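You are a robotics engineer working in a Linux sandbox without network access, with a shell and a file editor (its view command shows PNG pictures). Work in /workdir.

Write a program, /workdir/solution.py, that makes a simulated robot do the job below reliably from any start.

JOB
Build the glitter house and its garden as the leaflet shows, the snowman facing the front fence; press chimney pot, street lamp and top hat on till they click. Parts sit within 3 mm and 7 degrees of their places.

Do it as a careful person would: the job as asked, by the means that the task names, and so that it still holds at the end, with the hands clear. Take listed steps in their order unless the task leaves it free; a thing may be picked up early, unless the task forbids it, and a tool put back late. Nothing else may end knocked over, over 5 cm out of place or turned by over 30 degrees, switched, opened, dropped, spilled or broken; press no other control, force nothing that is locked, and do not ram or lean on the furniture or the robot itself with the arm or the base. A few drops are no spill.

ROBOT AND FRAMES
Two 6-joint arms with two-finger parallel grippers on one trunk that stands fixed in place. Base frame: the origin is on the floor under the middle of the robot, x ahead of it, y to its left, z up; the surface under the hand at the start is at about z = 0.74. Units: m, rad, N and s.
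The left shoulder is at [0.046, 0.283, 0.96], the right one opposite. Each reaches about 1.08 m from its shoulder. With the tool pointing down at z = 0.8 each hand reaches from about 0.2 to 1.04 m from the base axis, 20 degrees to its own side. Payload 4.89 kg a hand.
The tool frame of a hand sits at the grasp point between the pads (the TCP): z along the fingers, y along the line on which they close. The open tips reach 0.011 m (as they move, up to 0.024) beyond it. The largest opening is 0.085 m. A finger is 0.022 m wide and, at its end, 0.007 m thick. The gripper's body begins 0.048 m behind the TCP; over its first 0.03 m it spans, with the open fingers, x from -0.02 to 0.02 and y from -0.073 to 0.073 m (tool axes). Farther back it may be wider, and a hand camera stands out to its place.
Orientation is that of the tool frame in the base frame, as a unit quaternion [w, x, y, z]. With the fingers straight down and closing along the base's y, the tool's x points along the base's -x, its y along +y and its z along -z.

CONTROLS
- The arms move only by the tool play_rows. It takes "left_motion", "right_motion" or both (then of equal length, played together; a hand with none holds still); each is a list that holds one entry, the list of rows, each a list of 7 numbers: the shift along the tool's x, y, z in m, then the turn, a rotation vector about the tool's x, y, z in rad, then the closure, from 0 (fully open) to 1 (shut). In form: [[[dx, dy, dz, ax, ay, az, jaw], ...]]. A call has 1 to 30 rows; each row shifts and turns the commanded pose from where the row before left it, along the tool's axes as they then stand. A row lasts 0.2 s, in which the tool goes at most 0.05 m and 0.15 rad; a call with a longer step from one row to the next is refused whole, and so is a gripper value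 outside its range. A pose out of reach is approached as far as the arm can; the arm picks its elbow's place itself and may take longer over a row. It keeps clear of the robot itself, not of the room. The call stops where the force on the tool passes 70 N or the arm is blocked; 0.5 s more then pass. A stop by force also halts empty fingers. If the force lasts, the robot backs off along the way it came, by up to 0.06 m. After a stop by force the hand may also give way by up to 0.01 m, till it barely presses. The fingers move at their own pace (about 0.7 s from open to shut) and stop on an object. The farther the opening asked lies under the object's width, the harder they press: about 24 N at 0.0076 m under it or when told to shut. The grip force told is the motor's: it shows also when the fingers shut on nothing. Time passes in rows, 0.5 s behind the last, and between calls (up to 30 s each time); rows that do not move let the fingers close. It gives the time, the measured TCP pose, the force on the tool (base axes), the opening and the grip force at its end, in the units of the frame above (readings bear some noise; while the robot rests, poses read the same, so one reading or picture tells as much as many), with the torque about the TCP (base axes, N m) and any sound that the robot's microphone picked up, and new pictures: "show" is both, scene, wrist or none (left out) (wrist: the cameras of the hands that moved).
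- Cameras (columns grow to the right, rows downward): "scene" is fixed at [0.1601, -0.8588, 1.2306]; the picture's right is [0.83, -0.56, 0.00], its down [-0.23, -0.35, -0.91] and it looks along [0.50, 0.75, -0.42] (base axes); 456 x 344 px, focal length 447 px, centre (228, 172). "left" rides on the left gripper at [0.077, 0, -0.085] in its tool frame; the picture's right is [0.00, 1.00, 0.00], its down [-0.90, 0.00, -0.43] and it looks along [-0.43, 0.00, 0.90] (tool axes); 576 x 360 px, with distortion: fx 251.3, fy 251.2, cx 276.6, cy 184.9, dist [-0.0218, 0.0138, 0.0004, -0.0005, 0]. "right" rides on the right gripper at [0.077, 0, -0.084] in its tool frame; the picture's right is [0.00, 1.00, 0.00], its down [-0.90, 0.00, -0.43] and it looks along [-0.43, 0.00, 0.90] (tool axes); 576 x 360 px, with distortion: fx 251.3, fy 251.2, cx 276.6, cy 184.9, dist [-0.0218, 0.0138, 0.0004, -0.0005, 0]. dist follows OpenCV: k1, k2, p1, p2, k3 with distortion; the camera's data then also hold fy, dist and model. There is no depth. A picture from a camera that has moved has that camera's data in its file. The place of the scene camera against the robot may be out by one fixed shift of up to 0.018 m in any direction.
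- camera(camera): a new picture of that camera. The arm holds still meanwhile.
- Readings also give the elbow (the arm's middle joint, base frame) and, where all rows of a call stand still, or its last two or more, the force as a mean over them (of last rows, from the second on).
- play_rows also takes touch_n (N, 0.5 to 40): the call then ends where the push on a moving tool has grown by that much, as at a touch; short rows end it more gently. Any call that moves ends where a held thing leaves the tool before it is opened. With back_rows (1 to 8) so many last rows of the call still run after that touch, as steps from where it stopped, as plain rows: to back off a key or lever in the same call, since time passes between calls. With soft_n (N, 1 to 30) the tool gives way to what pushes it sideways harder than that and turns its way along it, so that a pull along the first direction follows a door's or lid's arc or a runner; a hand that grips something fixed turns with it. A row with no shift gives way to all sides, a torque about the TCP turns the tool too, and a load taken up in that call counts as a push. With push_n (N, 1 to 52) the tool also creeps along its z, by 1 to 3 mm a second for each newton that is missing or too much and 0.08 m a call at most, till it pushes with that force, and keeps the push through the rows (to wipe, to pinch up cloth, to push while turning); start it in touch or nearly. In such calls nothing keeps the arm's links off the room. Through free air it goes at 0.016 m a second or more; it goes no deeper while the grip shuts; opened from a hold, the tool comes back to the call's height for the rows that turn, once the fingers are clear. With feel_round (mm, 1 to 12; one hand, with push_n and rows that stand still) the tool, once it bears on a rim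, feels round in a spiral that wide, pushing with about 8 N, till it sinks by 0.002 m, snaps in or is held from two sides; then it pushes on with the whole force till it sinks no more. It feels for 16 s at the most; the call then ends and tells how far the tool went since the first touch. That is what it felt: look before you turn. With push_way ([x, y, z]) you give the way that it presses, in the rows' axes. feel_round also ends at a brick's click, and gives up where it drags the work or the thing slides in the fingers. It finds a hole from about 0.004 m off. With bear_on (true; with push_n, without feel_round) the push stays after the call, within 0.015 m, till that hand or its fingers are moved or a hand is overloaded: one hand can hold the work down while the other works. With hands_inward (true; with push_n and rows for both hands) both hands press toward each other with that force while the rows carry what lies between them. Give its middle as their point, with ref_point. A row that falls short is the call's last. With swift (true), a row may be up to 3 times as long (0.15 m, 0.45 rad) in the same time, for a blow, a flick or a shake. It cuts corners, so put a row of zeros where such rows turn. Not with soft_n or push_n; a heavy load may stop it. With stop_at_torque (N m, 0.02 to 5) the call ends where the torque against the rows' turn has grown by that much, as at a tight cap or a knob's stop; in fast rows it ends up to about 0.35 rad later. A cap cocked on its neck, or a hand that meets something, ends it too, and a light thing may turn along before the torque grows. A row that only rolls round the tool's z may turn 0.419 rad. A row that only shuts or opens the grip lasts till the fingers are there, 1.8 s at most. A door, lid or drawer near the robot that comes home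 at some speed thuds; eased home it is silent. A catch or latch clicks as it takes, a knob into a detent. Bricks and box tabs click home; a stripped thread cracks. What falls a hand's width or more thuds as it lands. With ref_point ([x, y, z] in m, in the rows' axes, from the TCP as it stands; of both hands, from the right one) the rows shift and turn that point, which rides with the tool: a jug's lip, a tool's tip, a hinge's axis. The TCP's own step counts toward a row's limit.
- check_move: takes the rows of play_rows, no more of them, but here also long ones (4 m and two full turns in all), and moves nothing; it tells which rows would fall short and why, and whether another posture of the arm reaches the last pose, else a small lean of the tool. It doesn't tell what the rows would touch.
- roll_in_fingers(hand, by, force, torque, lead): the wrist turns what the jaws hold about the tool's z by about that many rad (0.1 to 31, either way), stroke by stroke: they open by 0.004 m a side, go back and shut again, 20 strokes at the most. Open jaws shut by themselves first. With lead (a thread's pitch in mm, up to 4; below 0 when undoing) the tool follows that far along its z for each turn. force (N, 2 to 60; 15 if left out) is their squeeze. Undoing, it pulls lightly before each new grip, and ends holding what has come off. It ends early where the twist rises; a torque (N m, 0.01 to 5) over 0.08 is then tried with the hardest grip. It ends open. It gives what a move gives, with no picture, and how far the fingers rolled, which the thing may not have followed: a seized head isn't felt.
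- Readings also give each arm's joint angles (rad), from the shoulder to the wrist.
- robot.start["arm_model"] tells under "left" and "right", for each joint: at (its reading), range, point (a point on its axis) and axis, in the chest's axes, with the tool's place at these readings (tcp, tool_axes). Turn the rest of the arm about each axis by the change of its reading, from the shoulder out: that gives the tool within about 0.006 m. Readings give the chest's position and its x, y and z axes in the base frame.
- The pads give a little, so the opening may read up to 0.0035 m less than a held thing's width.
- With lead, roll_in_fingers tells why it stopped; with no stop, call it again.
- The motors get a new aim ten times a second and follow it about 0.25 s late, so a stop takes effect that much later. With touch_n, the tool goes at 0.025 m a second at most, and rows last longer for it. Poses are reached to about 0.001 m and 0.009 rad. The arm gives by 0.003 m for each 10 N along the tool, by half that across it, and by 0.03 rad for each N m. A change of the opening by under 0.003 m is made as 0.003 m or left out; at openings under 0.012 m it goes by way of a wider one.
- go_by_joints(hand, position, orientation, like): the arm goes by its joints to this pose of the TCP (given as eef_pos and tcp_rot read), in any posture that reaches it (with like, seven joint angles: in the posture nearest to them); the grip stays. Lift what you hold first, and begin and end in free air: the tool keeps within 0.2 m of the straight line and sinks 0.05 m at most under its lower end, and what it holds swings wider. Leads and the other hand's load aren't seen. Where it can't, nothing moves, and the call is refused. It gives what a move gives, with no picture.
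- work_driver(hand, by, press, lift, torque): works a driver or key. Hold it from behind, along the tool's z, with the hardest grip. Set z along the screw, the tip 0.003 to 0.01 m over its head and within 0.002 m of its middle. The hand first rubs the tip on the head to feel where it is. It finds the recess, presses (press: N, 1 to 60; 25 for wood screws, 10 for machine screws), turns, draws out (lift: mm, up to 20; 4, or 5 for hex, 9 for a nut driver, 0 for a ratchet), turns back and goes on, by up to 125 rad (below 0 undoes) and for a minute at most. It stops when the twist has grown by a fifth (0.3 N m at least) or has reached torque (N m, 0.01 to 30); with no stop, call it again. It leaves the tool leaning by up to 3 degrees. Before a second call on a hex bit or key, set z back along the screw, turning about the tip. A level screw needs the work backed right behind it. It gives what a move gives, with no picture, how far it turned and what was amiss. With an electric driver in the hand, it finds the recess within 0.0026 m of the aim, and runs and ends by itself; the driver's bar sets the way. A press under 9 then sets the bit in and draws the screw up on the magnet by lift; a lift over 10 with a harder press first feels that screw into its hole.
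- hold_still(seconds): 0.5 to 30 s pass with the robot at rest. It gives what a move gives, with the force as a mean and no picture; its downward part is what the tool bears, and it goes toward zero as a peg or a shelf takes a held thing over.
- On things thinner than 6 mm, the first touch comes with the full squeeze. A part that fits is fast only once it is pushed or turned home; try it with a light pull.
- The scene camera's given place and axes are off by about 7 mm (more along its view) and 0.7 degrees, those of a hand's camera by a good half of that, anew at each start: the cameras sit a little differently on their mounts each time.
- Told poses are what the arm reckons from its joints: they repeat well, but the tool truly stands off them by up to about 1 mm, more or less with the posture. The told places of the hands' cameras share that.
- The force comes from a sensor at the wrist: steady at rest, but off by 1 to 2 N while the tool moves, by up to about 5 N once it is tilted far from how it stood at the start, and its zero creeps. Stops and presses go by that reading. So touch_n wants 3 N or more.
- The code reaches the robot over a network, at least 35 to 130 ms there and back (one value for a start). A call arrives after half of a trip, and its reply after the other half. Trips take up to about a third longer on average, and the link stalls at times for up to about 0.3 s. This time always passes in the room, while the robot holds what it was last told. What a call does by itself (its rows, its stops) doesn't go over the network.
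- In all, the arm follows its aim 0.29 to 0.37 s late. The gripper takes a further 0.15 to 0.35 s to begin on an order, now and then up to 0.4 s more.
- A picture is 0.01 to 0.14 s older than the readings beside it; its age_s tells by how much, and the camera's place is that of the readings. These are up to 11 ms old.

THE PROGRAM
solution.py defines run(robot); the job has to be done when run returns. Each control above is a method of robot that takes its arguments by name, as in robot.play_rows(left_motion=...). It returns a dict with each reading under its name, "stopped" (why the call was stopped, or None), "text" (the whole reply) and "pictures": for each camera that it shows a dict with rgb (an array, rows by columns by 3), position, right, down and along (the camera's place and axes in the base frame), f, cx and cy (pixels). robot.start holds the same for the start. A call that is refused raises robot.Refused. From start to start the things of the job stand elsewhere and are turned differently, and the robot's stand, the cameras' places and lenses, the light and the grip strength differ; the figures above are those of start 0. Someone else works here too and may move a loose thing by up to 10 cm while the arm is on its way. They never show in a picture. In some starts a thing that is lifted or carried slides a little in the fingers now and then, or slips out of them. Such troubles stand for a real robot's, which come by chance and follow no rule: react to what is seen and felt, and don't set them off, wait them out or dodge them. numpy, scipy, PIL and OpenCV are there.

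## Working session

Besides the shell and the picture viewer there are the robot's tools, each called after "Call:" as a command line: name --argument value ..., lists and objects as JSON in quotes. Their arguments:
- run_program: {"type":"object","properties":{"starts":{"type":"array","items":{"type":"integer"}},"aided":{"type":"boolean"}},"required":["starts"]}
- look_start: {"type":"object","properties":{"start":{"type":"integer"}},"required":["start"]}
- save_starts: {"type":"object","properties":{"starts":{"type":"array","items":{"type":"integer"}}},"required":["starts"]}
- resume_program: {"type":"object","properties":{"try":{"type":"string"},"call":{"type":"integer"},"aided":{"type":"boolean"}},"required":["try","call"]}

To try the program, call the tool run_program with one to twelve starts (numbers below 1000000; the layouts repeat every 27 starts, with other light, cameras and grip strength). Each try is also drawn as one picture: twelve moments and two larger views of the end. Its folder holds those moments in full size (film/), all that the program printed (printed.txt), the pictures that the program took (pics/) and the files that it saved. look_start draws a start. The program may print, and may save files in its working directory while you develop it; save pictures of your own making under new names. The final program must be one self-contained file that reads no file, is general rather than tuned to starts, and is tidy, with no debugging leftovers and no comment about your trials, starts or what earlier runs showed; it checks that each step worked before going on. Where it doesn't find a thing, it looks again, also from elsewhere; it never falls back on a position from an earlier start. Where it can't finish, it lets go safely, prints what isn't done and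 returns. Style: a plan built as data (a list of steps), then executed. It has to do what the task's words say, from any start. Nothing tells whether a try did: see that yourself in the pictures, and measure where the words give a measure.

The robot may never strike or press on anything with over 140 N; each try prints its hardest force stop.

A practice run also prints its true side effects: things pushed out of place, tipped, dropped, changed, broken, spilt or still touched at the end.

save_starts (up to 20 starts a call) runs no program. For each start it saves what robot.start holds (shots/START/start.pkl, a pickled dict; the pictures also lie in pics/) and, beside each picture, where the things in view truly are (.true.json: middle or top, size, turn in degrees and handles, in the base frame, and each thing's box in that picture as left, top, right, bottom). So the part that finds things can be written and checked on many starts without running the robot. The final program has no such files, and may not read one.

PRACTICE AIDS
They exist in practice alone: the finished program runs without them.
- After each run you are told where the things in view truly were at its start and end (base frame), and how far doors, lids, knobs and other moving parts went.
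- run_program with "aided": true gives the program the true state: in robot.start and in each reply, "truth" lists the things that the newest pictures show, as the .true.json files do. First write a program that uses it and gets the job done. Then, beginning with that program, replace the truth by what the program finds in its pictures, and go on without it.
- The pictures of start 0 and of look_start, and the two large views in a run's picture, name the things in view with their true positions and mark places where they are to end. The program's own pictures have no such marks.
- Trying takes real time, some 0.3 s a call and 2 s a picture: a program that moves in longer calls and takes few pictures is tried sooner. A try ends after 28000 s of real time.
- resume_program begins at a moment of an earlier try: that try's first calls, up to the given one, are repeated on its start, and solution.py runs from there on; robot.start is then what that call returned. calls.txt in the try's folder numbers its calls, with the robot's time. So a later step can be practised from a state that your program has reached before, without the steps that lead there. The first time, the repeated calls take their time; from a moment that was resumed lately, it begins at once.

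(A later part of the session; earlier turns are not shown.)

```bash
cd /workdir && cat src/60_plan.py src/65_steps.py; sed -n 1,200p src/70_build.py
```

```text
# ---------------------------------------------------------------------------- planning the moves

Berth = namedtuple("Berth", "cost tool opening")
Move = namedtuple("Move", "cost width held take leave")
NO_BERTH = Berth(math.inf, None, None)
NO_MOVE = Move(math.inf, None, None, None, None)


@functools.lru_cache(None)
def grips(kind):
    """The ways to hold a part: their costs, widths (mm) and tool poses in the part's frame."""
    found = []
    for rank, (width, ways, half, bottom, top) in enumerate(HOLDS[kind]):
        patch = lattice((-half, bottom), (half, top), 1).reshape(-1, 2)
        step, most = (2, 130) if half < 5 else (5, 50)
        stances = [pose(axes=yawed(way * DEG)) for way in ways]
        if ways is ENDS:
            most, stances = 0, [pose(MIDDLES[kind], turn([way * DEG, 0, 0])) for way in ways]
        for pitch in range(-most, most + 1, 10):
            axes = tool_axes(0, pitch * DEG)
            across, along = (patch @ axes[::2, ::2]).T
            sideways = 1.5 * step * np.arange(-12, 13) + across.mean()
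            for x, tip in itertools.product(sideways, np.arange(along.max() + 6, along.min(), -step)):
                touched = (abs(across - x) < PAD_HALF / MM - 2) & (along < tip - 1) & (along > tip - 30)
                if touched.sum() < 4:
                    continue
                spread = math.sqrt(12 * (across[touched].var() + along[touched].var()))
                cost = (0.3 * rank + (6 / spread) ** 2 + ((across[touched].mean() - x) / 20) ** 2
                        + (patch[touched, 0].mean() / 35) ** 2 + (tip - along[touched].max() > 8) * 0.1)
                tool = pose(axes @ [x * MM, 0, tip * MM - tip_reach(width * MM)], axes)
                found += [(cost, width, stance @ tool) for stance in stances]
    return [np.array(column) for column in zip(*found)]


@functools.lru_cache(None)
def grips_cleanly(kind, index):
    """Whether the hand touches the part only where this grip means it to."""
    _, widths, tools = grips(kind)
    skin = carry(tools[index], hand_skin(int(widths[index]) + 4))
    plays = (-2, 2) if kind == "street lamp" and abs(tools[index][2, 1]) < 0.5 else (0,)
    return clearance(skin, [Body(SHAPES[kind], pose(UP * play * MM)) for play in plays], 2 * MM) > 1.2 * MM


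def stance_costs(tools):
    """Prefers an upright hand whose jaws close level."""
    lean = np.arccos(np.clip(-tools[..., 2, 2], -1, 1)) / DEG
    cost = 0.4 * (lean / 60) ** 2 + 3 * tools[..., 2, 1] ** 2
    return np.where((lean < 68) & (abs(tools[..., 2, 1]) < 0.4), cost, math.inf)


def best_berth(hand, reliefs, tools, width, margins):
    """Of some tool poses, the one that leaves most room for the jaws: when they are opened by one
    of the margins in the first relief, and when they are closed to the width in the second."""
    costs = stance_costs(tools)
    tools, costs, options = tools[np.isfinite(costs)], costs[np.isfinite(costs)], []
    closed = reliefs[1].room(carry_all(tools, hand_skin(width)))
    tools, costs, closed = tools[closed > 0], costs[closed > 0], closed[closed > 0]
    for opening in {min(width + 2 * margin, whole_mm(FULL_GAP)) for margin in margins}:
        skin = hand_skin(opening) + UP * (tip_reach(width * MM) - tip_reach(opening * MM))
        rooms = np.minimum(reliefs[0].room(carry_all(tools, skin)), closed + 1)
        options += [Berth(cost + 4 / room ** 2 + 0.002 * (opening - width) + hand.strain(tool),
                          tool, opening * MM) for tool, cost, room in zip(tools, costs, rooms) if room]
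    options.sort(key=lambda berth: berth.cost)
    return next((berth for berth in options if hand.reaches(berth.tool)), NO_BERTH)


class Stand:
    """A part at one place in the relief of the others, with the room that each grip has there."""

    def __init__(self, hand, kind, frame, others, margins):
        self.hand, self.kind, self.margins = hand, kind, margins
        self.relief, self.rest = Relief([*others.parts, Body(SHAPES[kind], frame)]), others
        self.tools = equivalents(kind, frame)[None] @ grips(kind)[2][:, None]
        self.least_costs = stance_costs(self.tools).min(1) + 0.1
        self.berths = {}

    def berth(self, index):
        if index not in self.berths:
            self.berths[index] = best_berth(self.hand, (self.relief, self.rest), self.tools[index],
                                            int(grips(self.kind)[1][index]), self.margins)
        return self.berths[index]


def cheapest_move(source, target, limit, whim):
    """The cheapest grip under the limit that suits both stands; whim stirs the choice a little."""
    costs, widths, tools = grips(source.kind)
    costs = costs + whim * np.random.default_rng().random(len(costs))
    bounds = costs + source.least_costs + target.least_costs
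    best = NO_MOVE._replace(cost=limit)
    for index in np.argsort(bounds):
        if bounds[index] >= best.cost:
            break
        if grips_cleanly(source.kind, index):
            cost = costs[index] + source.berth(index).cost
            if cost + target.least_costs[index] < best.cost > cost + target.berth(index).cost:
                best = Move(cost + target.berth(index).cost, widths[index] * MM, inverse(tools[index]),
                            source.berth(index), target.berth(index))
    return best if best.take else NO_MOVE


def best_move(source, target, limit, whim):
    """The cheapest move under the limit whose ends the robot confirms to be in reach."""
    while True:
        move = cheapest_move(source, target, limit, whim)
        if not move.take or all(source.hand.confirms(end.tool) for end in (move.take, move.leave)):
            return move
        source.berths, target.berths = {}, {}


def viewpoints(hand, kind, frame, others):
    """Two tool poses that show much of the part from well apart; the snowman from its front."""
    relief, rest = Relief([*others, Body(SHAPES[kind], frame)]), Relief(others)
    middle, points = middle_of(kind, frame), carry(frame, part_skin(kind))
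    nearest = 0.125 + 1.6 * np.linalg.norm(points - middle, axis=1).max()
    options = []
    for yaw, tilt in itertools.product(range(-140, 141, 20), (5, 25, 38)):
        for distance in nearest + np.arange(0, 0.2, 0.025):
            tool = viewing(middle, yaw * DEG, tilt * DEG, distance)
            if not relief.lift([tool], hand_skin(whole_mm(hand.gap))):
                way = unit(carry(tool, LENS) - middle)
                lines = points[:, None] + np.outer(np.arange(0.012, 0.14, 0.004), way)
                seen = points[np.all(rest.depth(lines) < 0, 1) & (points[:, 2] > BOARD * MM)]
                area = len(np.unique(np.rint(np.cross(seen, way) / (6 * MM)), axis=0))
                if kind == "snowman":
                    area *= 0.1 + max(0, -way @ frame[:3, 0])
                options.append((area / distance * (1 - hand.strain(tool)), way, tool))
                break
    options = [option for option in options if hand.reaches(option[2])]
    pairs = itertools.combinations(options, 2)
    best = max(pairs, key=lambda p: p[0][0] * p[1][0] * angle_between(p[0][1], p[1][1]) ** 2,
               default=())
    return sorted((tool for _, _, tool in best), key=lambda tool: abs(tool - hand.aim).sum())


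# ---------------------------------------------------------------------------- the leaflet's steps

# How a part goes into its place: how deep (mm), the shifts (mm) and turns (degrees) at which to try
# for the way in, whether to feel round for it, whether it clicks, and how far (mm) from its place
# it may then be seen.
Fit = namedtuple("Fit", "depth probes feels clicks slack")
ROUND_ABOUT = sorted(((1.7 * (i + j / 2), 1.47 * j, 0) for i in range(-3, 4) for j in range(-3, 4)),
                     key=lambda p: (round(math.hypot(*p), 1), math.atan2(*p[:2])))
SLOT = Fit(9, ((0, 0, 0), (1.5, 1.5, 0), (-1.5, -1.5, 0)), True, False, 4.5)
PEG = Fit(8, tuple(ROUND_ABOUT[:19]), False, True, 4.5)
TO_AND_FRO = ((0, 0, 0), *((side * x, 0, spin) for x, spin in (
    (0.9, 0), (1.8, 0), (0.5, 0.9), (0.5, -0.9), (1.4, 0.9), (1.4, -0.9), (2.8, 0)) for side in (1, -1)))
RIDGE = Fit(8, TO_AND_FRO, False, False, 3)
REST = Fit(4, ((0, 0, 0),), False, False, 0)

# The part's foot goes to place (mm) and yaw (degrees) on the plate, or on another part. It comes
# down aside of that (mm) where it has to get past something.
Step = namedtuple("Step", "name kind side fit place yaw on aside", defaults=(0, None, (0, 0)))
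PLAN = [
    Step("tea light", "tea light", "right", SLOT, (40, 30, -9)),
    Step("right wall", "side wall", "left", SLOT, (40, -4.5, -9), yaw=90),
    Step("left wall", "side wall", "left", SLOT, (40, 64.5, -9), yaw=90),
    Step("door gable", "door gable", "left", SLOT, (10, 30, -9), aside=(-4, 0)),
    Step("back gable", "back gable", "left", SLOT, (70, 30, -9), aside=(4, 0)),
    Step("roof", "roof", "right", RIDGE, (40, 30, 40.8)),
    Step("chimney pot", "chimney pot", "right", PEG, (0, 0, 70), on="roof"),
    Step("tall tree", "tall tree", "right", SLOT, (64, -50, -9)),
    Step("back tree", "small tree", "right", SLOT, (64, -110, -9)),
    Step("left tree", "small tree", "right", SLOT, (-4, 96, -9), aside=(-3, 5)),
    Step("street lamp", "street lamp", "right", PEG, (*LAMP_PEG, 0)),
    Step("snowman", "snowman", "right", SLOT, (-4, -76, -9)),
    Step("top hat", "top hat", "right", PEG, (0, 0, 51), on="snowman"),
    Step("gate", "gate", "left", SLOT, (-64, 30, -9)),
    Step("right fence", "fence", "left", SLOT, (-64, -83, -9)),
    Step("middle fence", "fence", "left", SLOT, (-64, -24, -9)),
    Step("left fence", "fence", "left", SLOT, (-64, 84, -9)),
    Step("side fence", "fence", "left", SLOT, (-28, -127, -9), yaw=90),
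]
STEPS = {step.name: step for step in PLAN}


# ---------------------------------------------------------------------------- keeping track

# Views as (sideways shift, yaw, tilt), for the right hand; the left takes their mirror images.
CALIBRATION = ((0, -65, -10), (0, 0, -15), (0, 0, 22), (0, 85, 5))
SURVEY = ((0.04, -140, 15), (0.08, -12, 15), (-0.08, 12, 15), (-0.04, 140, 15))
INSPECTION = ((0, -130, 20), (-0.05, -70, 25), (0, 0, 25), (0.05, 70, 25), (0, 130, 20))
ZONES = (-0.28, 0.0, 0.28)
ASIDES = (0, -45, -20, 15)
SURE, LIKELY, DOUBTFUL = 0.45, 0.3, 0.15


class Bench:
    """Knows where the parts are, by looking with whichever hand is at work."""

    def __init__(self, robot):
        self.hands = {side: Hand(robot, side) for side in ("right", "left")}
        self.hand = self.hands["right"]
        self.where, self.done, self.mislaid, self.refuted = {}, set(), set(), []

    def parts(self, *without):
        return [Body(SHAPES[STEPS[name].kind], frame) for name, frame in self.where.items()
                if name not in without]

    def sights(self, views, without=None):
        bodies = FIXTURES + self.parts(without)
        return [Sight(view, bodies) for view in views]

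    def use(self, side):
        if side != self.hand.side:
            self.hand.travel(self.hand.parking(), Relief(self.parts()))
            self.hand = self.hands[side]

    def look(self, tools):
        """A picture from each of the tool poses that can be reached, or from above it where
        there is no room."""
        hand, relief, views = self.hand, Relief(self.parts()), []
        for tool in tools:
            tool = raised(tool, relief.lift([tool], hand_skin(whole_mm(hand.gap))))
            with contextlib.suppress(Trouble):
                if hand.reaches(tool):
                    hand.travel(tool, relief)
                    views.append(hand.view())
        return views

    def look_over(self, y, views, distance, spin=0):
        mirror = -self.hand.sign
        return self.look([viewing(np.array([-0.01, y + mirror * shift, 0]), mirror * (yaw + spin) * DEG,
                                  tilt * DEG, distance) for shift, yaw, tilt in views])

    def find_plate(self):
        """Parks both hands, finds the plate and has each hand take its bearings from it."""
        for hand in self.hands.values():
            hand.move(raised(hand.aim, max(0, hand.parking()[2, 3] - hand.aim[2, 3])))
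            hand.move(hand.parking())
        for x, y in ((0.58, 0), (0.5, -0.2), (0.5, 0.2), (0.66, 0)):
            around = pose([x, y, TABLE_HEIGHT - TABLE * MM])
            self.hand.move(viewing(around[:3, 3], 0, 5 * DEG, 0.42))
            score, kit = match_plate(self.hand.view(), around, 0.36, np.arange(-30, 31, 3) * DEG)
            if score > 0.5:
                break
        else:
            raise Trouble("the base plate is nowhere to be seen")
        for hand in self.hands.values():
            hand.work_in(kit)
        for side in self.hands:
            self.use(side)
            self.take_bearings()
            self.take_stock(ZONES[0 if side == "right" else 2])

    def take_bearings(self):
        for spin in (0, 20, -20):
            views = self.look_over(0, CALIBRATION, 0.23, spin)
            kit = max((match_plate(view, pose(), 0.2, np.arange(-6, 7, 2) * DEG) for view in views),
                      key=lambda match: match[0])[1]
            kit, share = calibrate(views, kit)
            if share > 0.8:
                self.hand.camera.white = plate_white(views, kit)
                return self.hand.work_in(kit)
            self.hand.camera.error = np.zeros(6)
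        raise Trouble(f"the {self.hand.side} camera cannot make out the plate's slots")

    def goal(self, step):
        place = pose(np.array(step.place) * MM, yawed(step.yaw * DEG))
        return pose(carry(self.where[step.on], place[:3, 3])) if step.on else place

    def slots(self, step):
        """The slots in which a flat part may be standing."""
        return RACK_SLOTS + [self.goal(step)] if step.kind in PANELS else []

    def loose_steps(self):
        """This hand's remaining steps, those with the most telling parts first."""
        steps = [step for step in PLAN if step.side == self.hand.side and step.name not in self.done]
        return sorted(steps, key=lambda step: list(KINDS).index(step.kind))

    def contradicts(self, views, name):
        """Whether the pictures show the part's place without the part. Edge on, a flat part
        shows too little to tell."""
        kind, frame, steps = STEPS[name].kind, self.where[name], np.linspace(-3, 3, 5) * MM
        if kind in PANELS:
            views = [view for view in views if abs(unit((view.eye - frame)[:3, 3]) @ frame[:3, 0]) > 0.2]
        shifts = np.array([(x, y, 0) for x in steps for y in steps])
        score, share = likeness(self.sights(views, name), kind, frame, shifts,
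                                only="pale" if kind == "fence" else None)
        return share.mean() > 0.5 and score.max() < 0.22

    def lost_steps(self):
        return [step for step in self.loose_steps() if step.name not in self.where.keys() | self.mislaid]

    def take_stock(self, near, aside=0):
        """Checks that the loose parts are still where they were, and searches for any others,
        first near a y and with the views turned aside by some degrees. A weak match is taken only
        if no better one turns up. A part that is found nowhere is mislaid till its turn comes."""
        known = [step.name for step in self.loose_steps() if step.name in self.where]
        if known:
            middle = np.mean([self.where[name][1, 3] for name in known])
            views = self.look_over(middle, [(0, 0, 10)], 0.36)
            for name in known:
                if self.contradicts(views, name):
                    near = self.where.pop(name)[1, 3]
        zones, weak = sorted(ZONES, key=lambda y: abs(y - near)), []
        for y, spin in (np.clip(near, -0.3, 0.3), 0), (zones[0], 30), (zones[1], 0), (zones[2], 0):
            if self.lost_steps():
                weak += self.survey(y, self.look_over(y, SURVEY, 0.33 - spin / 1000, spin + aside))
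        for kind, found in sorted(weak, key=lambda match: -match[1].score):
            for step in [step for step in self.lost_steps() if step.kind == kind][:1]:
                self.where[step.name] = found.frame
        self.mislaid |= {step.name for step in self.lost_steps()}
        self.refuted.clear()

    def survey(self, y, views):
        """Searches the pictures for the lost parts, and has a close look where in doubt.
        Yields the matches that stay weak."""
        for _ in range(2):
            scores = [(step, self.search(views, step, y)) for step in self.lost_steps()]
            doubtful = [step for step, score in scores if DOUBTFUL < score < SURE]
            for step in doubtful:
                if 0 < (score := self.look_closely(step)) < SURE:
                    yield step.kind, Found(score, self.where[step.name])
                    self.refute(step)
            if not doubtful:
                return

    def refute(self, step):
        """Forgets the part's place, and leaves that place out of the next search."""
        self.refuted.append((step.kind, middle_of(step.kind, self.where.pop(step.name))))

    def search(self, views, step, y):
        """Notes the likeliest place of the part in the pictures, and returns how likely it is."""
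        sights, kind, relief = self.sights(views), step.kind, Relief(self.parts())

        def plausible(frame):
            known_empty = any(np.linalg.norm(middle_of(kind, frame) - place) < 15 * MM
                              for other, place in self.refuted if other == kind)
            return relief.bears(kind, frame) and not (known_empty or overlaps(kind, frame, relief.parts))

        def likeliest(found):
            return best_of(one for one in found if one.score > 0 and plausible(one.frame))

        best = likeliest(in_slot(sights, kind, slot) for slot in self.slots(step))
        if best.score < (DOUBTFUL if kind == "fence" else SURE):
            spots = colour_spots(sights, kind, (-0.148, 0.16), (y - 0.28, y + 0.26), 5)
            best = likeliest([best, *recognise(sights, kind, spots)])
        if best.score > DOUBTFUL:
            self.where[step.name] = best.frame
        return best.score

    def refit(self, sights, step, found):
        """Takes a flat part to stand in a slot where it is near one, and finds the snowman's nose."""
        if step.kind == "snowman":
            return faced(sights, found.frame)
        middle = middle_of(step.kind, found.frame)
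        near = [slot for slot in self.slots(step)
                if np.linalg.norm(middle_of(step.kind, slot) - middle) < 12 * MM]
        slotted = best_of(in_slot(sights, step.kind, slot) for slot in near)
        return slotted if slotted.score > 0.75 * found.score else found

    def look_closely(self, step, expected=False):
        """Notes the part's pose from two close views. Returns how well they match it, or 0 if it
        is not about where it was.

        Unless it is expected in just that pose, all other ways of lying there are tried as well.
        """
        kind = step.kind
        for _ in range(3):
            guess = self.where[step.name]
            views = self.look(viewpoints(self.hand, kind, guess, self.parts(step.name)))
            if not views:
                break
            sights = self.sights(views, step.name)
            found = settled(sights, kind, guess)
            if found.score < SURE or not (expected or kind in PANELS):
                x, y, _ = middle_of(kind, guess)
                spots = colour_spots(sights, kind, (x - 0.05, x + 0.05), (y - 0.05, y + 0.05), 1)
                found = best_of([found, *recognise(sights, kind, spots)])
            found = self.refit(sights, step, found)
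            if found.score < (DOUBTFUL + 0.05 if expected else LIKELY):
                break
            self.where[step.name] = afloat(kind, found.frame)
            if np.linalg.norm(middle_of(kind, found.frame) - middle_of(kind, guess)) < 15 * MM:
```

```bash
cd /workdir && sed -n 200,480p src/70_build.py; cat dev/trace.py dev/slip.py dev/lib.py
```

```text
            if np.linalg.norm(middle_of(kind, found.frame) - middle_of(kind, guess)) < 15 * MM:
                return found.score
        self.refute(step)
        return 0


# ---------------------------------------------------------------------------- building

TRIES = 12
MOST_COST = 14
HOVER = 30
PICK_MARGINS, PLACE_MARGINS = (3, 4, 6, 9), (3, 5, 8)

# Somewhere to take a part to, with a guess at what it will cost to go on from there.
Stop = namedtuple("Stop", "cost frame fit aside", defaults=((0, 0),))


class Builder(Bench):
    """Carries out the steps."""

    def __init__(self, robot):
        super().__init__(robot)
        self.clicked = set()

    def seated(self, step, frame, leeway=1.0):
        goal, turns = self.goal(step), KINDS[step.kind].turns
        miss = np.linalg.norm(middle_of(step.kind, frame) - middle_of(step.kind, goal))
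        twist = wrapped(turns * (heading(frame) - heading(goal))) / max(turns, 1)
        tilt = 20 if step.fit.clicks else 4 * leeway if step.kind in PANELS else 6
        return miss < step.fit.slack * MM and abs(twist) < 3.2 * DEG * leeway and tilt_of(frame) < tilt * DEG

    def carry_out(self, step):
        """Works at the step till the part is seen in its place."""
        self.use(step.side)
        just_put, detours, troubles = False, 0, 0
        for _ in range(TRIES):
            try:
                if troubles and step.on and not just_put:
                    self.redo(STEPS[step.on])
                if not just_put:
                    self.mislaid.discard(step.name)
                    self.take_stock(self.hand.now[1, 3], ASIDES[troubles // 2 % len(ASIDES)])
                if step.name not in self.where or not self.look_closely(step, just_put):
                    raise Trouble("it is not where it was last seen")
                if not self.seated(step, self.where[step.name]):
                    just_put = self.advance(step, 1.5 * detours, 0.15 * troubles)
                    detours += not just_put
                elif step.fit.clicks and step.name not in self.clicked:
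                    self.press_home(step)
                else:
                    return self.done.add(step.name)
            except Trouble as trouble:
                print(f"{step.name}: {trouble}")
                self.let_go()
                just_put, troubles = False, troubles + 1
                if troubles % 3 == 0 and step.name in self.where:
                    self.refute(step)
        raise Trouble(f"the {step.name} would not go into its place")

    def redo(self, step):
        """Looks at a finished step's part again, and puts it right if need be."""
        self.done.discard(step.name)
        self.carry_out(step)

    def advance(self, step, reluctance, whim):
        """Takes the part to its place if it can, and says so. Else it takes it to a stopover,
        or a neighbour out of its way."""
        place = Stop(0, self.goal(step), step.fit, step.aside)
        here = middle_of(step.kind, self.where[step.name])
        reached = self.bring(step, [place, *self.stopovers(step, here, reluctance)], whim)
        if reached:
            return reached is place
        distances = {other: np.linalg.norm(middle_of(other.kind, self.where[other.name]) - here)
                     for other in PLAN if other.name in self.where.keys() - self.done - {step.name}}
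        for other in sorted(distances, key=distances.get):
            if distances[other] < 0.11 and self.look_closely(other):
                if self.bring(other, self.stopovers(other, here, 0), whim):
                    return False
        raise Trouble("there is no room to take it")

    def stopovers(self, step, away_from, reluctance):
        """Free places to put the part down in, with a guess at the cost of going on from there."""
        kind, others, stops = step.kind, self.parts(step.name), []
        for spot in Relief(others).free_spots(3):
            attitudes = [] if kind in PANELS else [(1.5, np.eye(3))]
            attitudes += [(3.5, yawed(yaw * DEG) @ pitched(KINDS[kind].tilts[1] * DEG))
                          for yaw in range(0, 360, 60)]
            attitudes += [(7, self.where[step.name][:3, :3])] * (kind not in PANELS)
            for cost, axes in attitudes:
                frame = pose(spot - axes @ MIDDLES[kind], axes)
                frame = raised(frame, spot[2] + 2.5 * MM - lowest(kind, frame))
                stops.append(Stop(cost + reluctance, frame, REST))
        if kind in PANELS:
            stops += [Stop(1.5 + reluctance, slot, SLOT) for slot in RACK_SLOTS
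                      if clearance(carry(slot, part_skin(kind)), others, 0.01) > 5 * MM]
        return sorted((stop for stop in stops if np.linalg.norm(stop.frame[:3, 3] - away_from) > 0.05),
                      key=lambda stop: stop.cost)

    def bring(self, step, stops, whim):
        """Takes the part to the stop that costs least in all, and returns that stop, if any."""
        riders = [name for name in self.done if STEPS[name].on == step.name]
        hand, kind, others = self.hand, step.kind, Relief(self.parts(step.name, *riders))
        source = Stand(hand, kind, self.where[step.name], others, PICK_MARGINS)
        limit, move, chosen = MOST_COST + stops[-1].cost if stops else 0, NO_MOVE, None
        for stop in stops:
            if limit - stop.cost > 1:
                target = Stand(hand, kind, stop.frame, others, PLACE_MARGINS)
                other = best_move(source, target, min(limit - stop.cost, MOST_COST), whim)
                if other.take:
                    limit, move, chosen = other.cost + stop.cost - 0.2, other, stop
        if chosen:
            held = self.pick(step, move, source.relief)
            origin = move.take.tool @ move.held
            del self.where[step.name]
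            self.refuted.clear()
            try:
                self.put(step, held, chosen._replace(frame=move.leave.tool @ move.held), move.leave)
            except Trouble:
                slotted = kind in PANELS and lowest(kind, origin) < -7 * MM and tilt_of(origin) < 0.1
                if hand.holding:
                    self.put(step, held, Stop(0, origin, SLOT if slotted else REST), move.take)
                raise
        return chosen

    def pick(self, step, move, relief):
        """Grips the part. Returns its pose in the tool frame."""
        hand, take = self.hand, move.take.tool
        top = carry(self.where[step.name], CORNERS[step.kind])[:, 2].max()
        rise = top + 15 * MM - carry(take, hand_skin(whole_mm(move.take.opening)))[:, 2].min()
        hand.travel(raised(take, rise), relief, opening=move.take.opening)
        if self.contradicts([hand.view()], step.name):
            raise Trouble("it has been moved")
        if hand.feel_to(take, 4 * MM) and hand.now[2, 3] > take[2, 3] + 3 * MM:
            raise Trouble("the fingers met something on their way down")
        hand.open_to(move.width - KINDS[step.kind].squeeze * MM)
        miss, width = inverse(hand.now) @ take, hand.gap
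        try:
            if not hand.pinches() or abs(width - move.width) > 3 * MM:
                raise Trouble(f"the fingers closed to {whole_mm(width)} mm")
            hand.holding = True
            hand.lift_off()
        except Trouble:
            hand.open_to(move.take.opening)
            raise
        return pose(miss[:3, 3] * [1, 0, 1], turn(turn_vector(miss[:3, :3]) * [0, 1, 0])) @ move.held

    def put(self, step, held, stop, berth):
        """Carries the held part to the stop, fits it there and lets go."""
        hand = self.hand
        over = shifted(stop.frame, np.array([*stop.aside, stop.fit.depth + HOVER]) * MM)
        hand.travel(over @ inverse(held), Relief(self.parts()), carry(held, part_skin(step.kind)))
        if step.kind not in PANELS:
            held = self.regauged(step.kind, held)
        hand.clicked = False
        self.enter(held, stop)
        if stop.fit.clicks:
            for force in (8, 13, 18):
                if not hand.clicked:
                    hand.push(force)
            if hand.clicked:
                self.clicked.add(step.name)
        self.where[step.name] = raised(stop.frame, -2.5 * MM * (stop.fit is REST and stop.cost > 0))
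        hand.open_to(berth.opening)

    def regauged(self, kind, held):
        """The held part's pose in the tool frame, corrected where the camera shows that it has
        shifted sideways or turned. How far it has slid down is left for the touch to tell."""
        hand = self.hand
        believed = hand.now @ held
        seen = seen_in_hand(self.sights([hand.view()])[0], kind, believed)
        shift = middle_of(kind, seen.frame) - middle_of(kind, believed)
        lean = angle_between(seen.frame[:3, 2], believed[:3, 2])
        if seen.score > SURE and (np.linalg.norm(shift[:2]) > 2.2 * MM or lean > 4 * DEG):
            return inverse(hand.now) @ raised(seen.frame, -shift[2])
        return held

    def enter(self, held, stop):
        """Lowers the held part till it is in its slot or over its peg.

        It is in when it stands well under the rim. The rim counts as high as the highest touch,
        since a part that has slid down in the fingers meets everything early.
        """
        hand, fit = self.hand, stop.fit

        def tool(probe, above):
            x, y, spin = probe
            frame = shifted(stop.frame, np.array([x, y, above]) * MM)
            return frame @ pose(axes=yawed(spin * DEG)) @ inverse(held)

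        def height():
            return ((hand.now - tool((0, 0, 0), 0))[2, 3]) / MM

        rim, start, probes, misses = fit.depth, fit.depth + HOVER, list(fit.probes), {}
        if any(stop.aside):
            if hand.feel_to(tool((*stop.aside, 0), fit.depth + 4)):
                rim = height()
            start = rim + 4
            hand.move(tool((*stop.aside, 0), start), step=3 * MM)
        while probes:
            probe = probes.pop(0)
            hand.move(tool(probe, start), step=3 * MM)
            hand.feel_to(tool(probe, -12))
            rim = max(rim, height())
            if fit.feels and height() > max(1.5, rim - 7):
                hand.push(8)
            if fit.feels and height() > rim - 4.5:
                hand.push(10, feel_round=3)
            if fit is REST or height() <= rim - 4.5:
                return
            probes[:0] = [earlier for earlier in misses if misses[earlier] <= rim - 4.5]
            misses = {p: at for p, at in {**misses, probe: height()}.items() if at > rim - 4.5}
            start = rim + (4 if rim > fit.depth + 12 else fit.depth + 3)
            hand.move(raised(hand.aim, (start - height()) * MM), step=4 * MM)
        raise Trouble("it found no way in")

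    def press_home(self, step):
        """Presses on the part's top with the shut fingers till it clicks."""
        hand, relief = self.hand, Relief(self.parts(step.name))
        top = carry(self.where[step.name], 2 * MIDDLES[step.kind])
        tools = np.array([pose(top, tool_axes(yaw * DEG)) @ pose([0, 3 * MM, -tip_reach(0)])
                          for yaw in range(0, 360, 30)])
        berth = best_berth(hand, (relief, relief), tools, 0, (0,))
        if berth.tool is None:
            raise Trouble("there is no room to press it")
        hand.travel(raised(berth.tool, 15 * MM), Relief(self.parts()), opening=0)
        hand.clicked = False
        hand.feel_to(raised(berth.tool, -6 * MM))
        for force in (15, 25, 35, 45, 52):
            if not hand.clicked:
                hand.push(force)
        if not hand.clicked and hand.now[2, 3] > berth.tool[2, 3] + 3 * MM:
            raise Trouble("it does not go home")
        self.clicked.add(step.name)

    def let_go(self):
        """Sets down whatever the hand still holds, right where it is."""
        hand = self.hand
        with contextlib.suppress(Trouble):
            if hand.holding:
                hand.feel_to(raised(hand.aim, -0.3), 3 * MM)
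                hand.open_to(hand.gap + 10 * MM)

    def disturbed(self):
        """The steps whose parts, from the roof on, no longer look as if they were in their places.
        What went before is in the roof's shadow and held by it."""
        self.use("right")
        views = self.look_over(0, INSPECTION, 0.27)
        for step in PLAN[PLAN.index(STEPS["roof"]):]:
            sights, frame = self.sights(views, step.name), self.where[step.name]
            found = self.refit(sights, step, settled(sights, step.kind, frame))
            if found.score < DOUBTFUL or not self.seated(step, found.frame, leeway=1.8):
                yield step

    def finish(self):
        """Lets go and takes the hand out of the way."""
        self.let_go()
        self.hand.travel(self.hand.parking(), Relief(self.parts()))


def run(robot):
    builder = Builder(robot)
    try:
        builder.find_plate()
        for step in PLAN:
            builder.carry_out(step)
        for step in list(builder.disturbed()):
            builder.redo(step)
    except (Trouble, robot.Refused) as trouble:
        print(f"Stopped: {trouble}")
    with contextlib.suppress(Trouble, robot.Refused):
        builder.finish()
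    missing = [step.name for step in PLAN if step.name not in builder.done]
    print("Not done: " + ", ".join(missing) if missing else "The house and its garden are built.")

import pickle, json, builtins, time, traceback
np.set_printoptions(suppress=True, linewidth=200, precision=1)
_out=open('log.txt','w'); _S=dict(n=0,calls=0,truth=[],t=0,b=None,t0=time.time())
def say(*a): builtins.print('[%d %.0f %.0f]'%(_S['calls'],_S['t'],time.time()-_S['t0']),*a,file=_out,flush=True)
def print(*a): say('PRINT',*a); builtins.print(*a)
NAMES={'side wall':'side wall','back gable':'back gable','door gable':'door gable','garden gate':'gate','picket fence':'fence','small glitter tree':'small tree','tall glitter tree':'tall tree','battery tea light':'tea light','glitter roof':'roof','snowman':'snowman','chimney pot':'chimney pot','street lamp':'street lamp','top hat':'top hat'}
def _things(rep):
    tr=rep.get('truth'); return (tr['things'] if isinstance(tr,dict) else tr) or []
class Spy:
    def __init__(s,robot): s.r=robot; s.start=robot.start; s.Refused=robot.Refused; _S['start']=robot.start
    def __getattr__(s,k):
        def call(**a):
            rep=getattr(s.r,k)(**a); _S['calls']+=1; _S['t']=rep.get('time',_S['t']); _S['rep']=rep
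            if k=='camera': _S['truth']=_things(rep)
            if rep.get('heard'): say('  heard',rep['heard'])
            st=rep.get('stopped')
            if st and 'as much as was asked' not in st: say('  stopped',st[:150])
            if k=='play_rows' and ('short' in rep['text'] or 'reach' in rep['text']): say('  text',[l[:200] for l in rep['text'].split('\n') if 'short' in l])
            return rep
        return call
def vs(kind,frame):
    h=_S['b'].hand; f=inverse(h.base)@frame; c=middle_of(kind,f); ts=[t for t in _S['truth'] if NAMES.get(t['name'])==kind]
    if not ts: return '-'
    t=min(ts,key=lambda t:np.linalg.norm(c-t['centre'])); n=max(KINDS[kind].turns,1)
    return 'err %s tilt %.1f/%.1f'%((c-t['centre'])*1000,tilt_of(f)/DEG,t['tilt'])+(' yaw %.1f'%(wrapped((heading(f)-(t['yaw']+90)*DEG)*n)/n/DEG) if KINDS[kind].turns else '')
def short(f): return '%s t%.0f y%.0f'%(f[:3,3]*1000,tilt_of(f)/DEG,heading(f)/DEG)
def wrap(owner,name,after=None,before=None):
    old=getattr(owner,name) if not isinstance(owner,dict) else owner[name]
    def new(*a,**k):
        if before: before(*a,**k)
        r=old(*a,**k)
        if after: after(r,*a,**k)
        return r
    if isinstance(owner,dict): owner[name]=new
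    else: setattr(owner,name,new)
def keep(v,h):
    b=_S['b']; _S['n']+=1; v.no=_S['n']
    pickle.dump(dict(rgb=(v.rgb*255).round().astype(np.uint8),position=v.told[:3,3],right=v.told[:3,0],down=v.told[:3,1],along=v.told[:3,2],f=v.focal[0],fy=v.focal[1],cx=v.centre[0],cy=v.centre[1],dist=v.dist,error=v.camera.error,white=v.camera.white,tool=v.tool,gap=v.gap,other=dict(base=h.base,side=h.side,where=dict(b.where),truth=_S['truth'],done=set(b.done),call=_S['calls'])),open('v%03d.pkl'%v.no,'wb'))
wrap(Hand,'view',keep)
wrap(Builder,'__init__',lambda r,b,rob:_S.update(b=b))
wrap(globals(),'calibrate',lambda r,*a:say('cal share %.2f'%r[1],short(r[0]),a[0][0].camera.error[:3]*1000))
wrap(Bench,'search',lambda r,b,views,step,*a:say('search v%d'%views[0].no,step.name,'%.2f'%r,short(b.where[step.name]) if step.name in b.where else None))
wrap(Bench,'contradicts',lambda r,b,views,name:r and say('CONTRADICTS v%d'%views[0].no,name))
_sc={}
wrap(Bench,'look_closely',lambda r,b,step,*a:say('close v%d'%(_S['n']-1),step.name,*(['NONE'] if not r else ['%.2f'%r,short(b.where[step.name]),vs(step.kind,b.where[step.name])])))
wrap(globals(),'seen_in_hand',lambda r,s,kind,f:say('inhand v%d'%s.view.no,kind,'%.2f'%r.score,'moved',(middle_of(kind,r.frame)-middle_of(kind,f))*1000,'| prior',vs(kind,f),'| fit',vs(kind,r.frame)) or pickle.dump((kind,f),open('h%03d.pkl'%s.view.no,'wb')))
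wrap(Builder,'pick',lambda r,b,step,m,rel:say('picked gap %.1f f %.0f'%(b.hand.gap*1000,_S['rep'][b.hand.side+'_gripper_force'])),lambda b,step,m,rel:say('move %.1f take %.1f lean %.0f open %.0f leave %.1f lean %.0f open %.0f'%(m.cost,m.take.cost,angle_between(m.take.tool[:3,2],-UP)/DEG,m.take.opening*1000,m.leave.cost,angle_between(m.leave.tool[:3,2],-UP)/DEG,m.leave.opening*1000),'to',short(m.leave.tool@m.held)))
wrap(Builder,'enter',lambda r,b,*a:_S.update(seat=None),lambda b,held,stop:_S.update(seat=stop.frame@inverse(held),seat2=stop.frame@inverse(held)))
wrap(Hand,'feel_to',lambda r,h,goal,*a,**k:(r or _S.get('seat') is not None) and say('  touch' if r else '  free',(h.now-(goal if _S.get('seat') is None else _S['seat']))[:3,3]*1000,h.force))
wrap(Hand,'push',lambda r,h,f,**k:say('  push',f,*k,(h.now-_S['seat2'])[:3,3]*1000,h.force))
wrap(Hand,'confirms',lambda r,h,t:r or say('  BARRED',short(t),_S['rep']['text'][:150]))
wrap(Builder,'refit',lambda r,b,s,step,f:len(s)>2 and say('inspect',step.name,'%.2f'%r.score,b.seated(step,r.frame),short(r.frame)))
wrap(Builder,'carry_out',None,lambda b,step:(say('== STEP',step.name),pickle.dump(dict(where=b.where,done=b.done,clicked=b.clicked,side=b.hand.side,hands={s:(h.base,h.camera.error,h.camera.white,h.aim,h.jaw) for s,h in b.hands.items()},call=_S['calls'],start={k:_S['start'][k] for k in ('arm_model','chest position','chest axes')}),open('state_%s.pkl'%step.name.replace(' ','_'),'wb'))))
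_mv=Hand.move
def _move(h,goal,*a,**k):
    try: _mv(h,goal,*a,**k)
    except Trouble: say('  MOVEFAIL',(h.now-goal)[:3,3]*1000,apart(h.now,goal)[1]/DEG,h.force,short(goal)); raise
Hand.move=_move
_run=run
def run(robot):
    try: _run(Spy(robot))
    except Exception: say(traceback.format_exc()); builtins.print('CRASH',traceback.format_exc()[-300:])
    import resource; say('END',resource.getrusage(0).ru_maxrss//1024,'MB')

# experiment: every part slips out of the fingers once, at a random moment; failed steps are skipped
_rng=np.random.default_rng()
_D=dict(rows=None,had=set())
SHARE=0.6
def _after_pick_arm(b,step,m,rel):
    _D['rows']=None
    if step.name not in _D['had'] and step.name==_D.get('cur'):
        _D['had'].add(step.name)
        if _rng.random()<SHARE: _D['rows']=int(_rng.integers(5,36)); _D['name']=step.name
wrap(Builder,'pick',None,_after_pick_arm)
wrap(Builder,'enter',None,lambda *a:_D.update(rows=None))
_play=Hand.play
def _slipping(h,poses,**o):
    if _D['rows'] is None or not h.holding: return _play(h,poses,**o)
    if len(poses)<=_D['rows'] or o:
        _D['rows']=max(0,_D['rows']-len(poses)); return _play(h,poses,**o)
    n=_D['rows']; _D['rows']=None; poses=(poses+[poses[-1]]*4)[:n+4]
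    if n>20: _play(h,poses[:n-10]); poses=poses[n-10:]; n=10
    m=h.motion(poses); rows=m[h.side+'_motion'][0]
    for r in rows[max(0,n-2):]: r[6]=float(np.clip(1-(h.gap+0.004)/FULL_GAP,0,1))
    rep=h.robot.play_rows(**m); h.read(rep); h.aim=h.now if rep['stopped'] else poses[-1]
    h.read(h.robot.play_rows(**h.motion([h.aim]*4))); h.read(h.robot.play_rows(**h.motion([h.aim]*3)))
    say('SLIP',_D['name'],short(poses[min(n,len(poses)-1)]),'still held' if h.pinches() else '')
    h.check_hold(); raise Trouble('slid')
Hand.play=_slipping
_co0=Builder.carry_out
def _co1(b,step):
    top=_D.get('cur') is None
    if not top: return _co0(b,step)
    _D['cur']=step.name
    try:
        if step.on and step.on not in b.done or step.name=='roof' and len(b.done)<5: say('SKIPPED',step.name)
        else: _co0(b,step)
    except Trouble as e: say('FAILED',step.name,e); builtins.print('FAILED',step.name)
    _D['cur']=None
Builder.carry_out=_co1
_dist=Builder.disturbed
Builder.disturbed=lambda b:_dist(b) if len(b.done)==len(PLAN) else []
_print=print
def print(*a): say('PRINT',*a); (':' in a[0] and 'Not done' not in a[0]) or builtins.print(*a)
import glob, sys, os, pickle, json, time
sys.path.insert(0,'/workdir/dev')
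from mont import mont
for _f in sorted(glob.glob('/workdir/src/[0-9]*.py')): exec(compile(open(_f).read(),_f,'exec'))
KIND_OF={s.name:s.kind for s in PLAN}
np.set_printoptions(suppress=True, linewidth=200, precision=3)
def load_pic(f):
    j=json.load(open(f[:-4]+'.json')); j['rgb']=cv2.imread(f)[...,::-1]; return j
def truth(s):
    T={}
    for c in ('scene','right','left'):
        for t in json.load(open(f'/workdir/shots/{s}/pics/000_{c}.true.json'))['things']: T[(t['name'],tuple(t['centre']))]=t
    return list(T.values())
def true_kit(s):
    g=[t for t in truth(s) if t['name']=='garden gate'][0]['centre']; return pose([g[0]+0.065,g[1]-0.202,0.762])
def kept(f,base=np.eye(4)):
    d=pickle.load(open(f,'rb')); c=Camera(); c.error=d['error']; c.white=d.get('white'); v=View(d,c,base,base@d['tool'],d['gap']); v.other=d.get('other'); return v
def bgr(v): return np.ascontiguousarray((v.rgb[...,::-1]*255).round().astype(np.uint8))
def rect(v,o,ex,ey,w,h,res):
    a,b=np.meshgrid((np.arange(int(w/res))+.5)*res-w/2,(np.arange(int(h/res))+.5)*res-h/2)
    return v.sample(bgr(v),v.project(np.array(o)+a[...,None]*np.array(ex)+b[...,None]*np.array(ey)),True)
from vis import grid
def lastrun(): return sorted(glob.glob('/workdir/runs/*/'))[-1]
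def draw(im,v,pieces,frame,S=1,col=(0,255,0),off=(0,0)):
    for p in pieces:
        P=carry(frame,p.corners)
        h=ConvexHull(p.corners); 
        es=set()
        for k,(s,nb) in enumerate(zip(h.simplices,h.neighbors)):
            for j in range(3):
                n1,n2=h.equations[k],h.equations[nb[j]]
                e=carry(inverse(frame),v.eye[:3,3]); f1=n1[:3]@e+n1[3]>0; f2=n2[:3]@e+n2[3]>0
                if f1!=f2 or (f1 and n1[:3]@n2[:3]<0.5 and p.colour is None): es.add(tuple(sorted(np.delete(s,j))))
        for a,b in es:
            L=P[a]+np.linspace(0,1,20)[:,None]*(P[b]-P[a]); L=L[carry(inverse(v.eye),L)[:,2]>0.03]
            q=carry(inverse(v.eye),L); L=L[np.hypot(q[:,0],q[:,1])<1.6*q[:,2]]
            if len(L)>1: cv2.polylines(im,[np.round(((v.project(L)-off+.5)*S-.5)*8).astype(np.int32)],False,col,1,cv2.LINE_AA,3)
    return im
def crop(v,centre,half,S,bodies=(),gamma=1):
    u=np.round(v.project(centre)).astype(int); off=u-half
    im=np.pad(bgr(v),((400,400),(400,400),(0,0)))[np.clip(off[1]+400,0,1000):,np.clip(off[0]+400,0,1200):][:2*half,:2*half]
    im=cv2.resize((255*(im/255.)**gamma).astype(np.uint8),None,fx=S,fy=S,interpolation=cv2.INTER_CUBIC)
    for b in bodies: draw(im,v,b[0],b[1],S,b[2] if len(b)>2 else (255,255,0),off)
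    return im
NAMES={'side wall':'side wall','back gable':'back gable','door gable':'door gable','garden gate':'gate','picket fence':'fence','small glitter tree':'small tree','tall glitter tree':'tall tree','battery tea light':'tea light','glitter roof':'roof','snowman':'snowman','chimney pot':'chimney pot','street lamp':'street lamp','top hat':'top hat'}
DATA=sorted(glob.glob('/workdir/runs/01[23]_start*/'),key=lambda r:int(r[:-1].split('start')[1]))
def sno(r): return int(r.rstrip('/').split('start')[1])
def data(r):
    d=json.load(open(r+'truth.json')); return np.array(d['kr']),np.array(d['kl']),d['things']
def views_of(r,names,side='right'):
    kr,kl,T=data(r); k=kr if side=='right' else kl
    W=plate_white([kept(r+f'cal_{side}{i}.pkl') for i in range(4)],k); vs=[kept(r+n+'.pkl',inverse(k)) for n in names]
    for v in vs: v.camera.white=W
    return vs
def vs_truth(kind,frame,T):
    c=carry(frame,MIDDLES[kind]); ts=[t for t in T if NAMES.get(t['name'])==kind]
    if not ts: return None
    t=min(ts,key=lambda t:np.linalg.norm(c-t['centre'])); 
    return (c-t['centre'])*1000,tilt_of(frame)/DEG,t['tilt'],wrapped((heading(frame)-(t['yaw']+90)*DEG)*max(KINDS[kind].turns,1))/max(KINDS[kind].turns,1)/DEG if KINDS[kind].turns else 0
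def rv(run,n):
    r=run if run.startswith('/') else glob.glob(f'/workdir/runs/{run}/')[0]
    return kept(r+'v%03d.pkl'%n)
def bodies_of(v,without=None): return FIXTURES+[Body(SHAPES[KIND_OF[n]],f) for n,f in v.other['where'].items() if n!=without]
class Rob:
    def check_move(s,**k): return {'text':'every row is in reach'}
def restore(run,step):
    st=pickle.load(open(f'/workdir/runs/{run}/state_{step.replace(" ","_")}.pkl','rb'))
    rob=Rob(); rob.start=pickle.load(open('/workdir/shots/%d/start.pkl'%(int(run.split('start')[1])%27),'rb')); rob.start.update(st.get('start',{}))
    b=Builder(rob); b.where,b.done=st['where'],st['done']
    for s,(base,err,white,aim,jaw) in st['hands'].items():
        h=b.hands[s]; h.work_in(inverse(base)); h.camera.error,h.camera.white,h.aim,h.jaw=err,white,aim,jaw
    s=[p for p in PLAN if p.name==step][0]; b.hand=b.hands[s.side]
    return b,s
def short(f): return '%s t%.0f y%.0f'%(np.round(f[:3,3]*1000,1),tilt_of(f)/DEG,heading(f)/DEG)
def desc(m):
    if not m.take: return 'NONE'
    def e(b): return '%.1f/l%d/o%d'%(b.cost,angle_between(b.tool[:3,2],-UP)/DEG,b.opening*1000-m.width*1000)
    return '%.1f(%s>%s)'%(m.cost,e(m.take),e(m.leave))
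```

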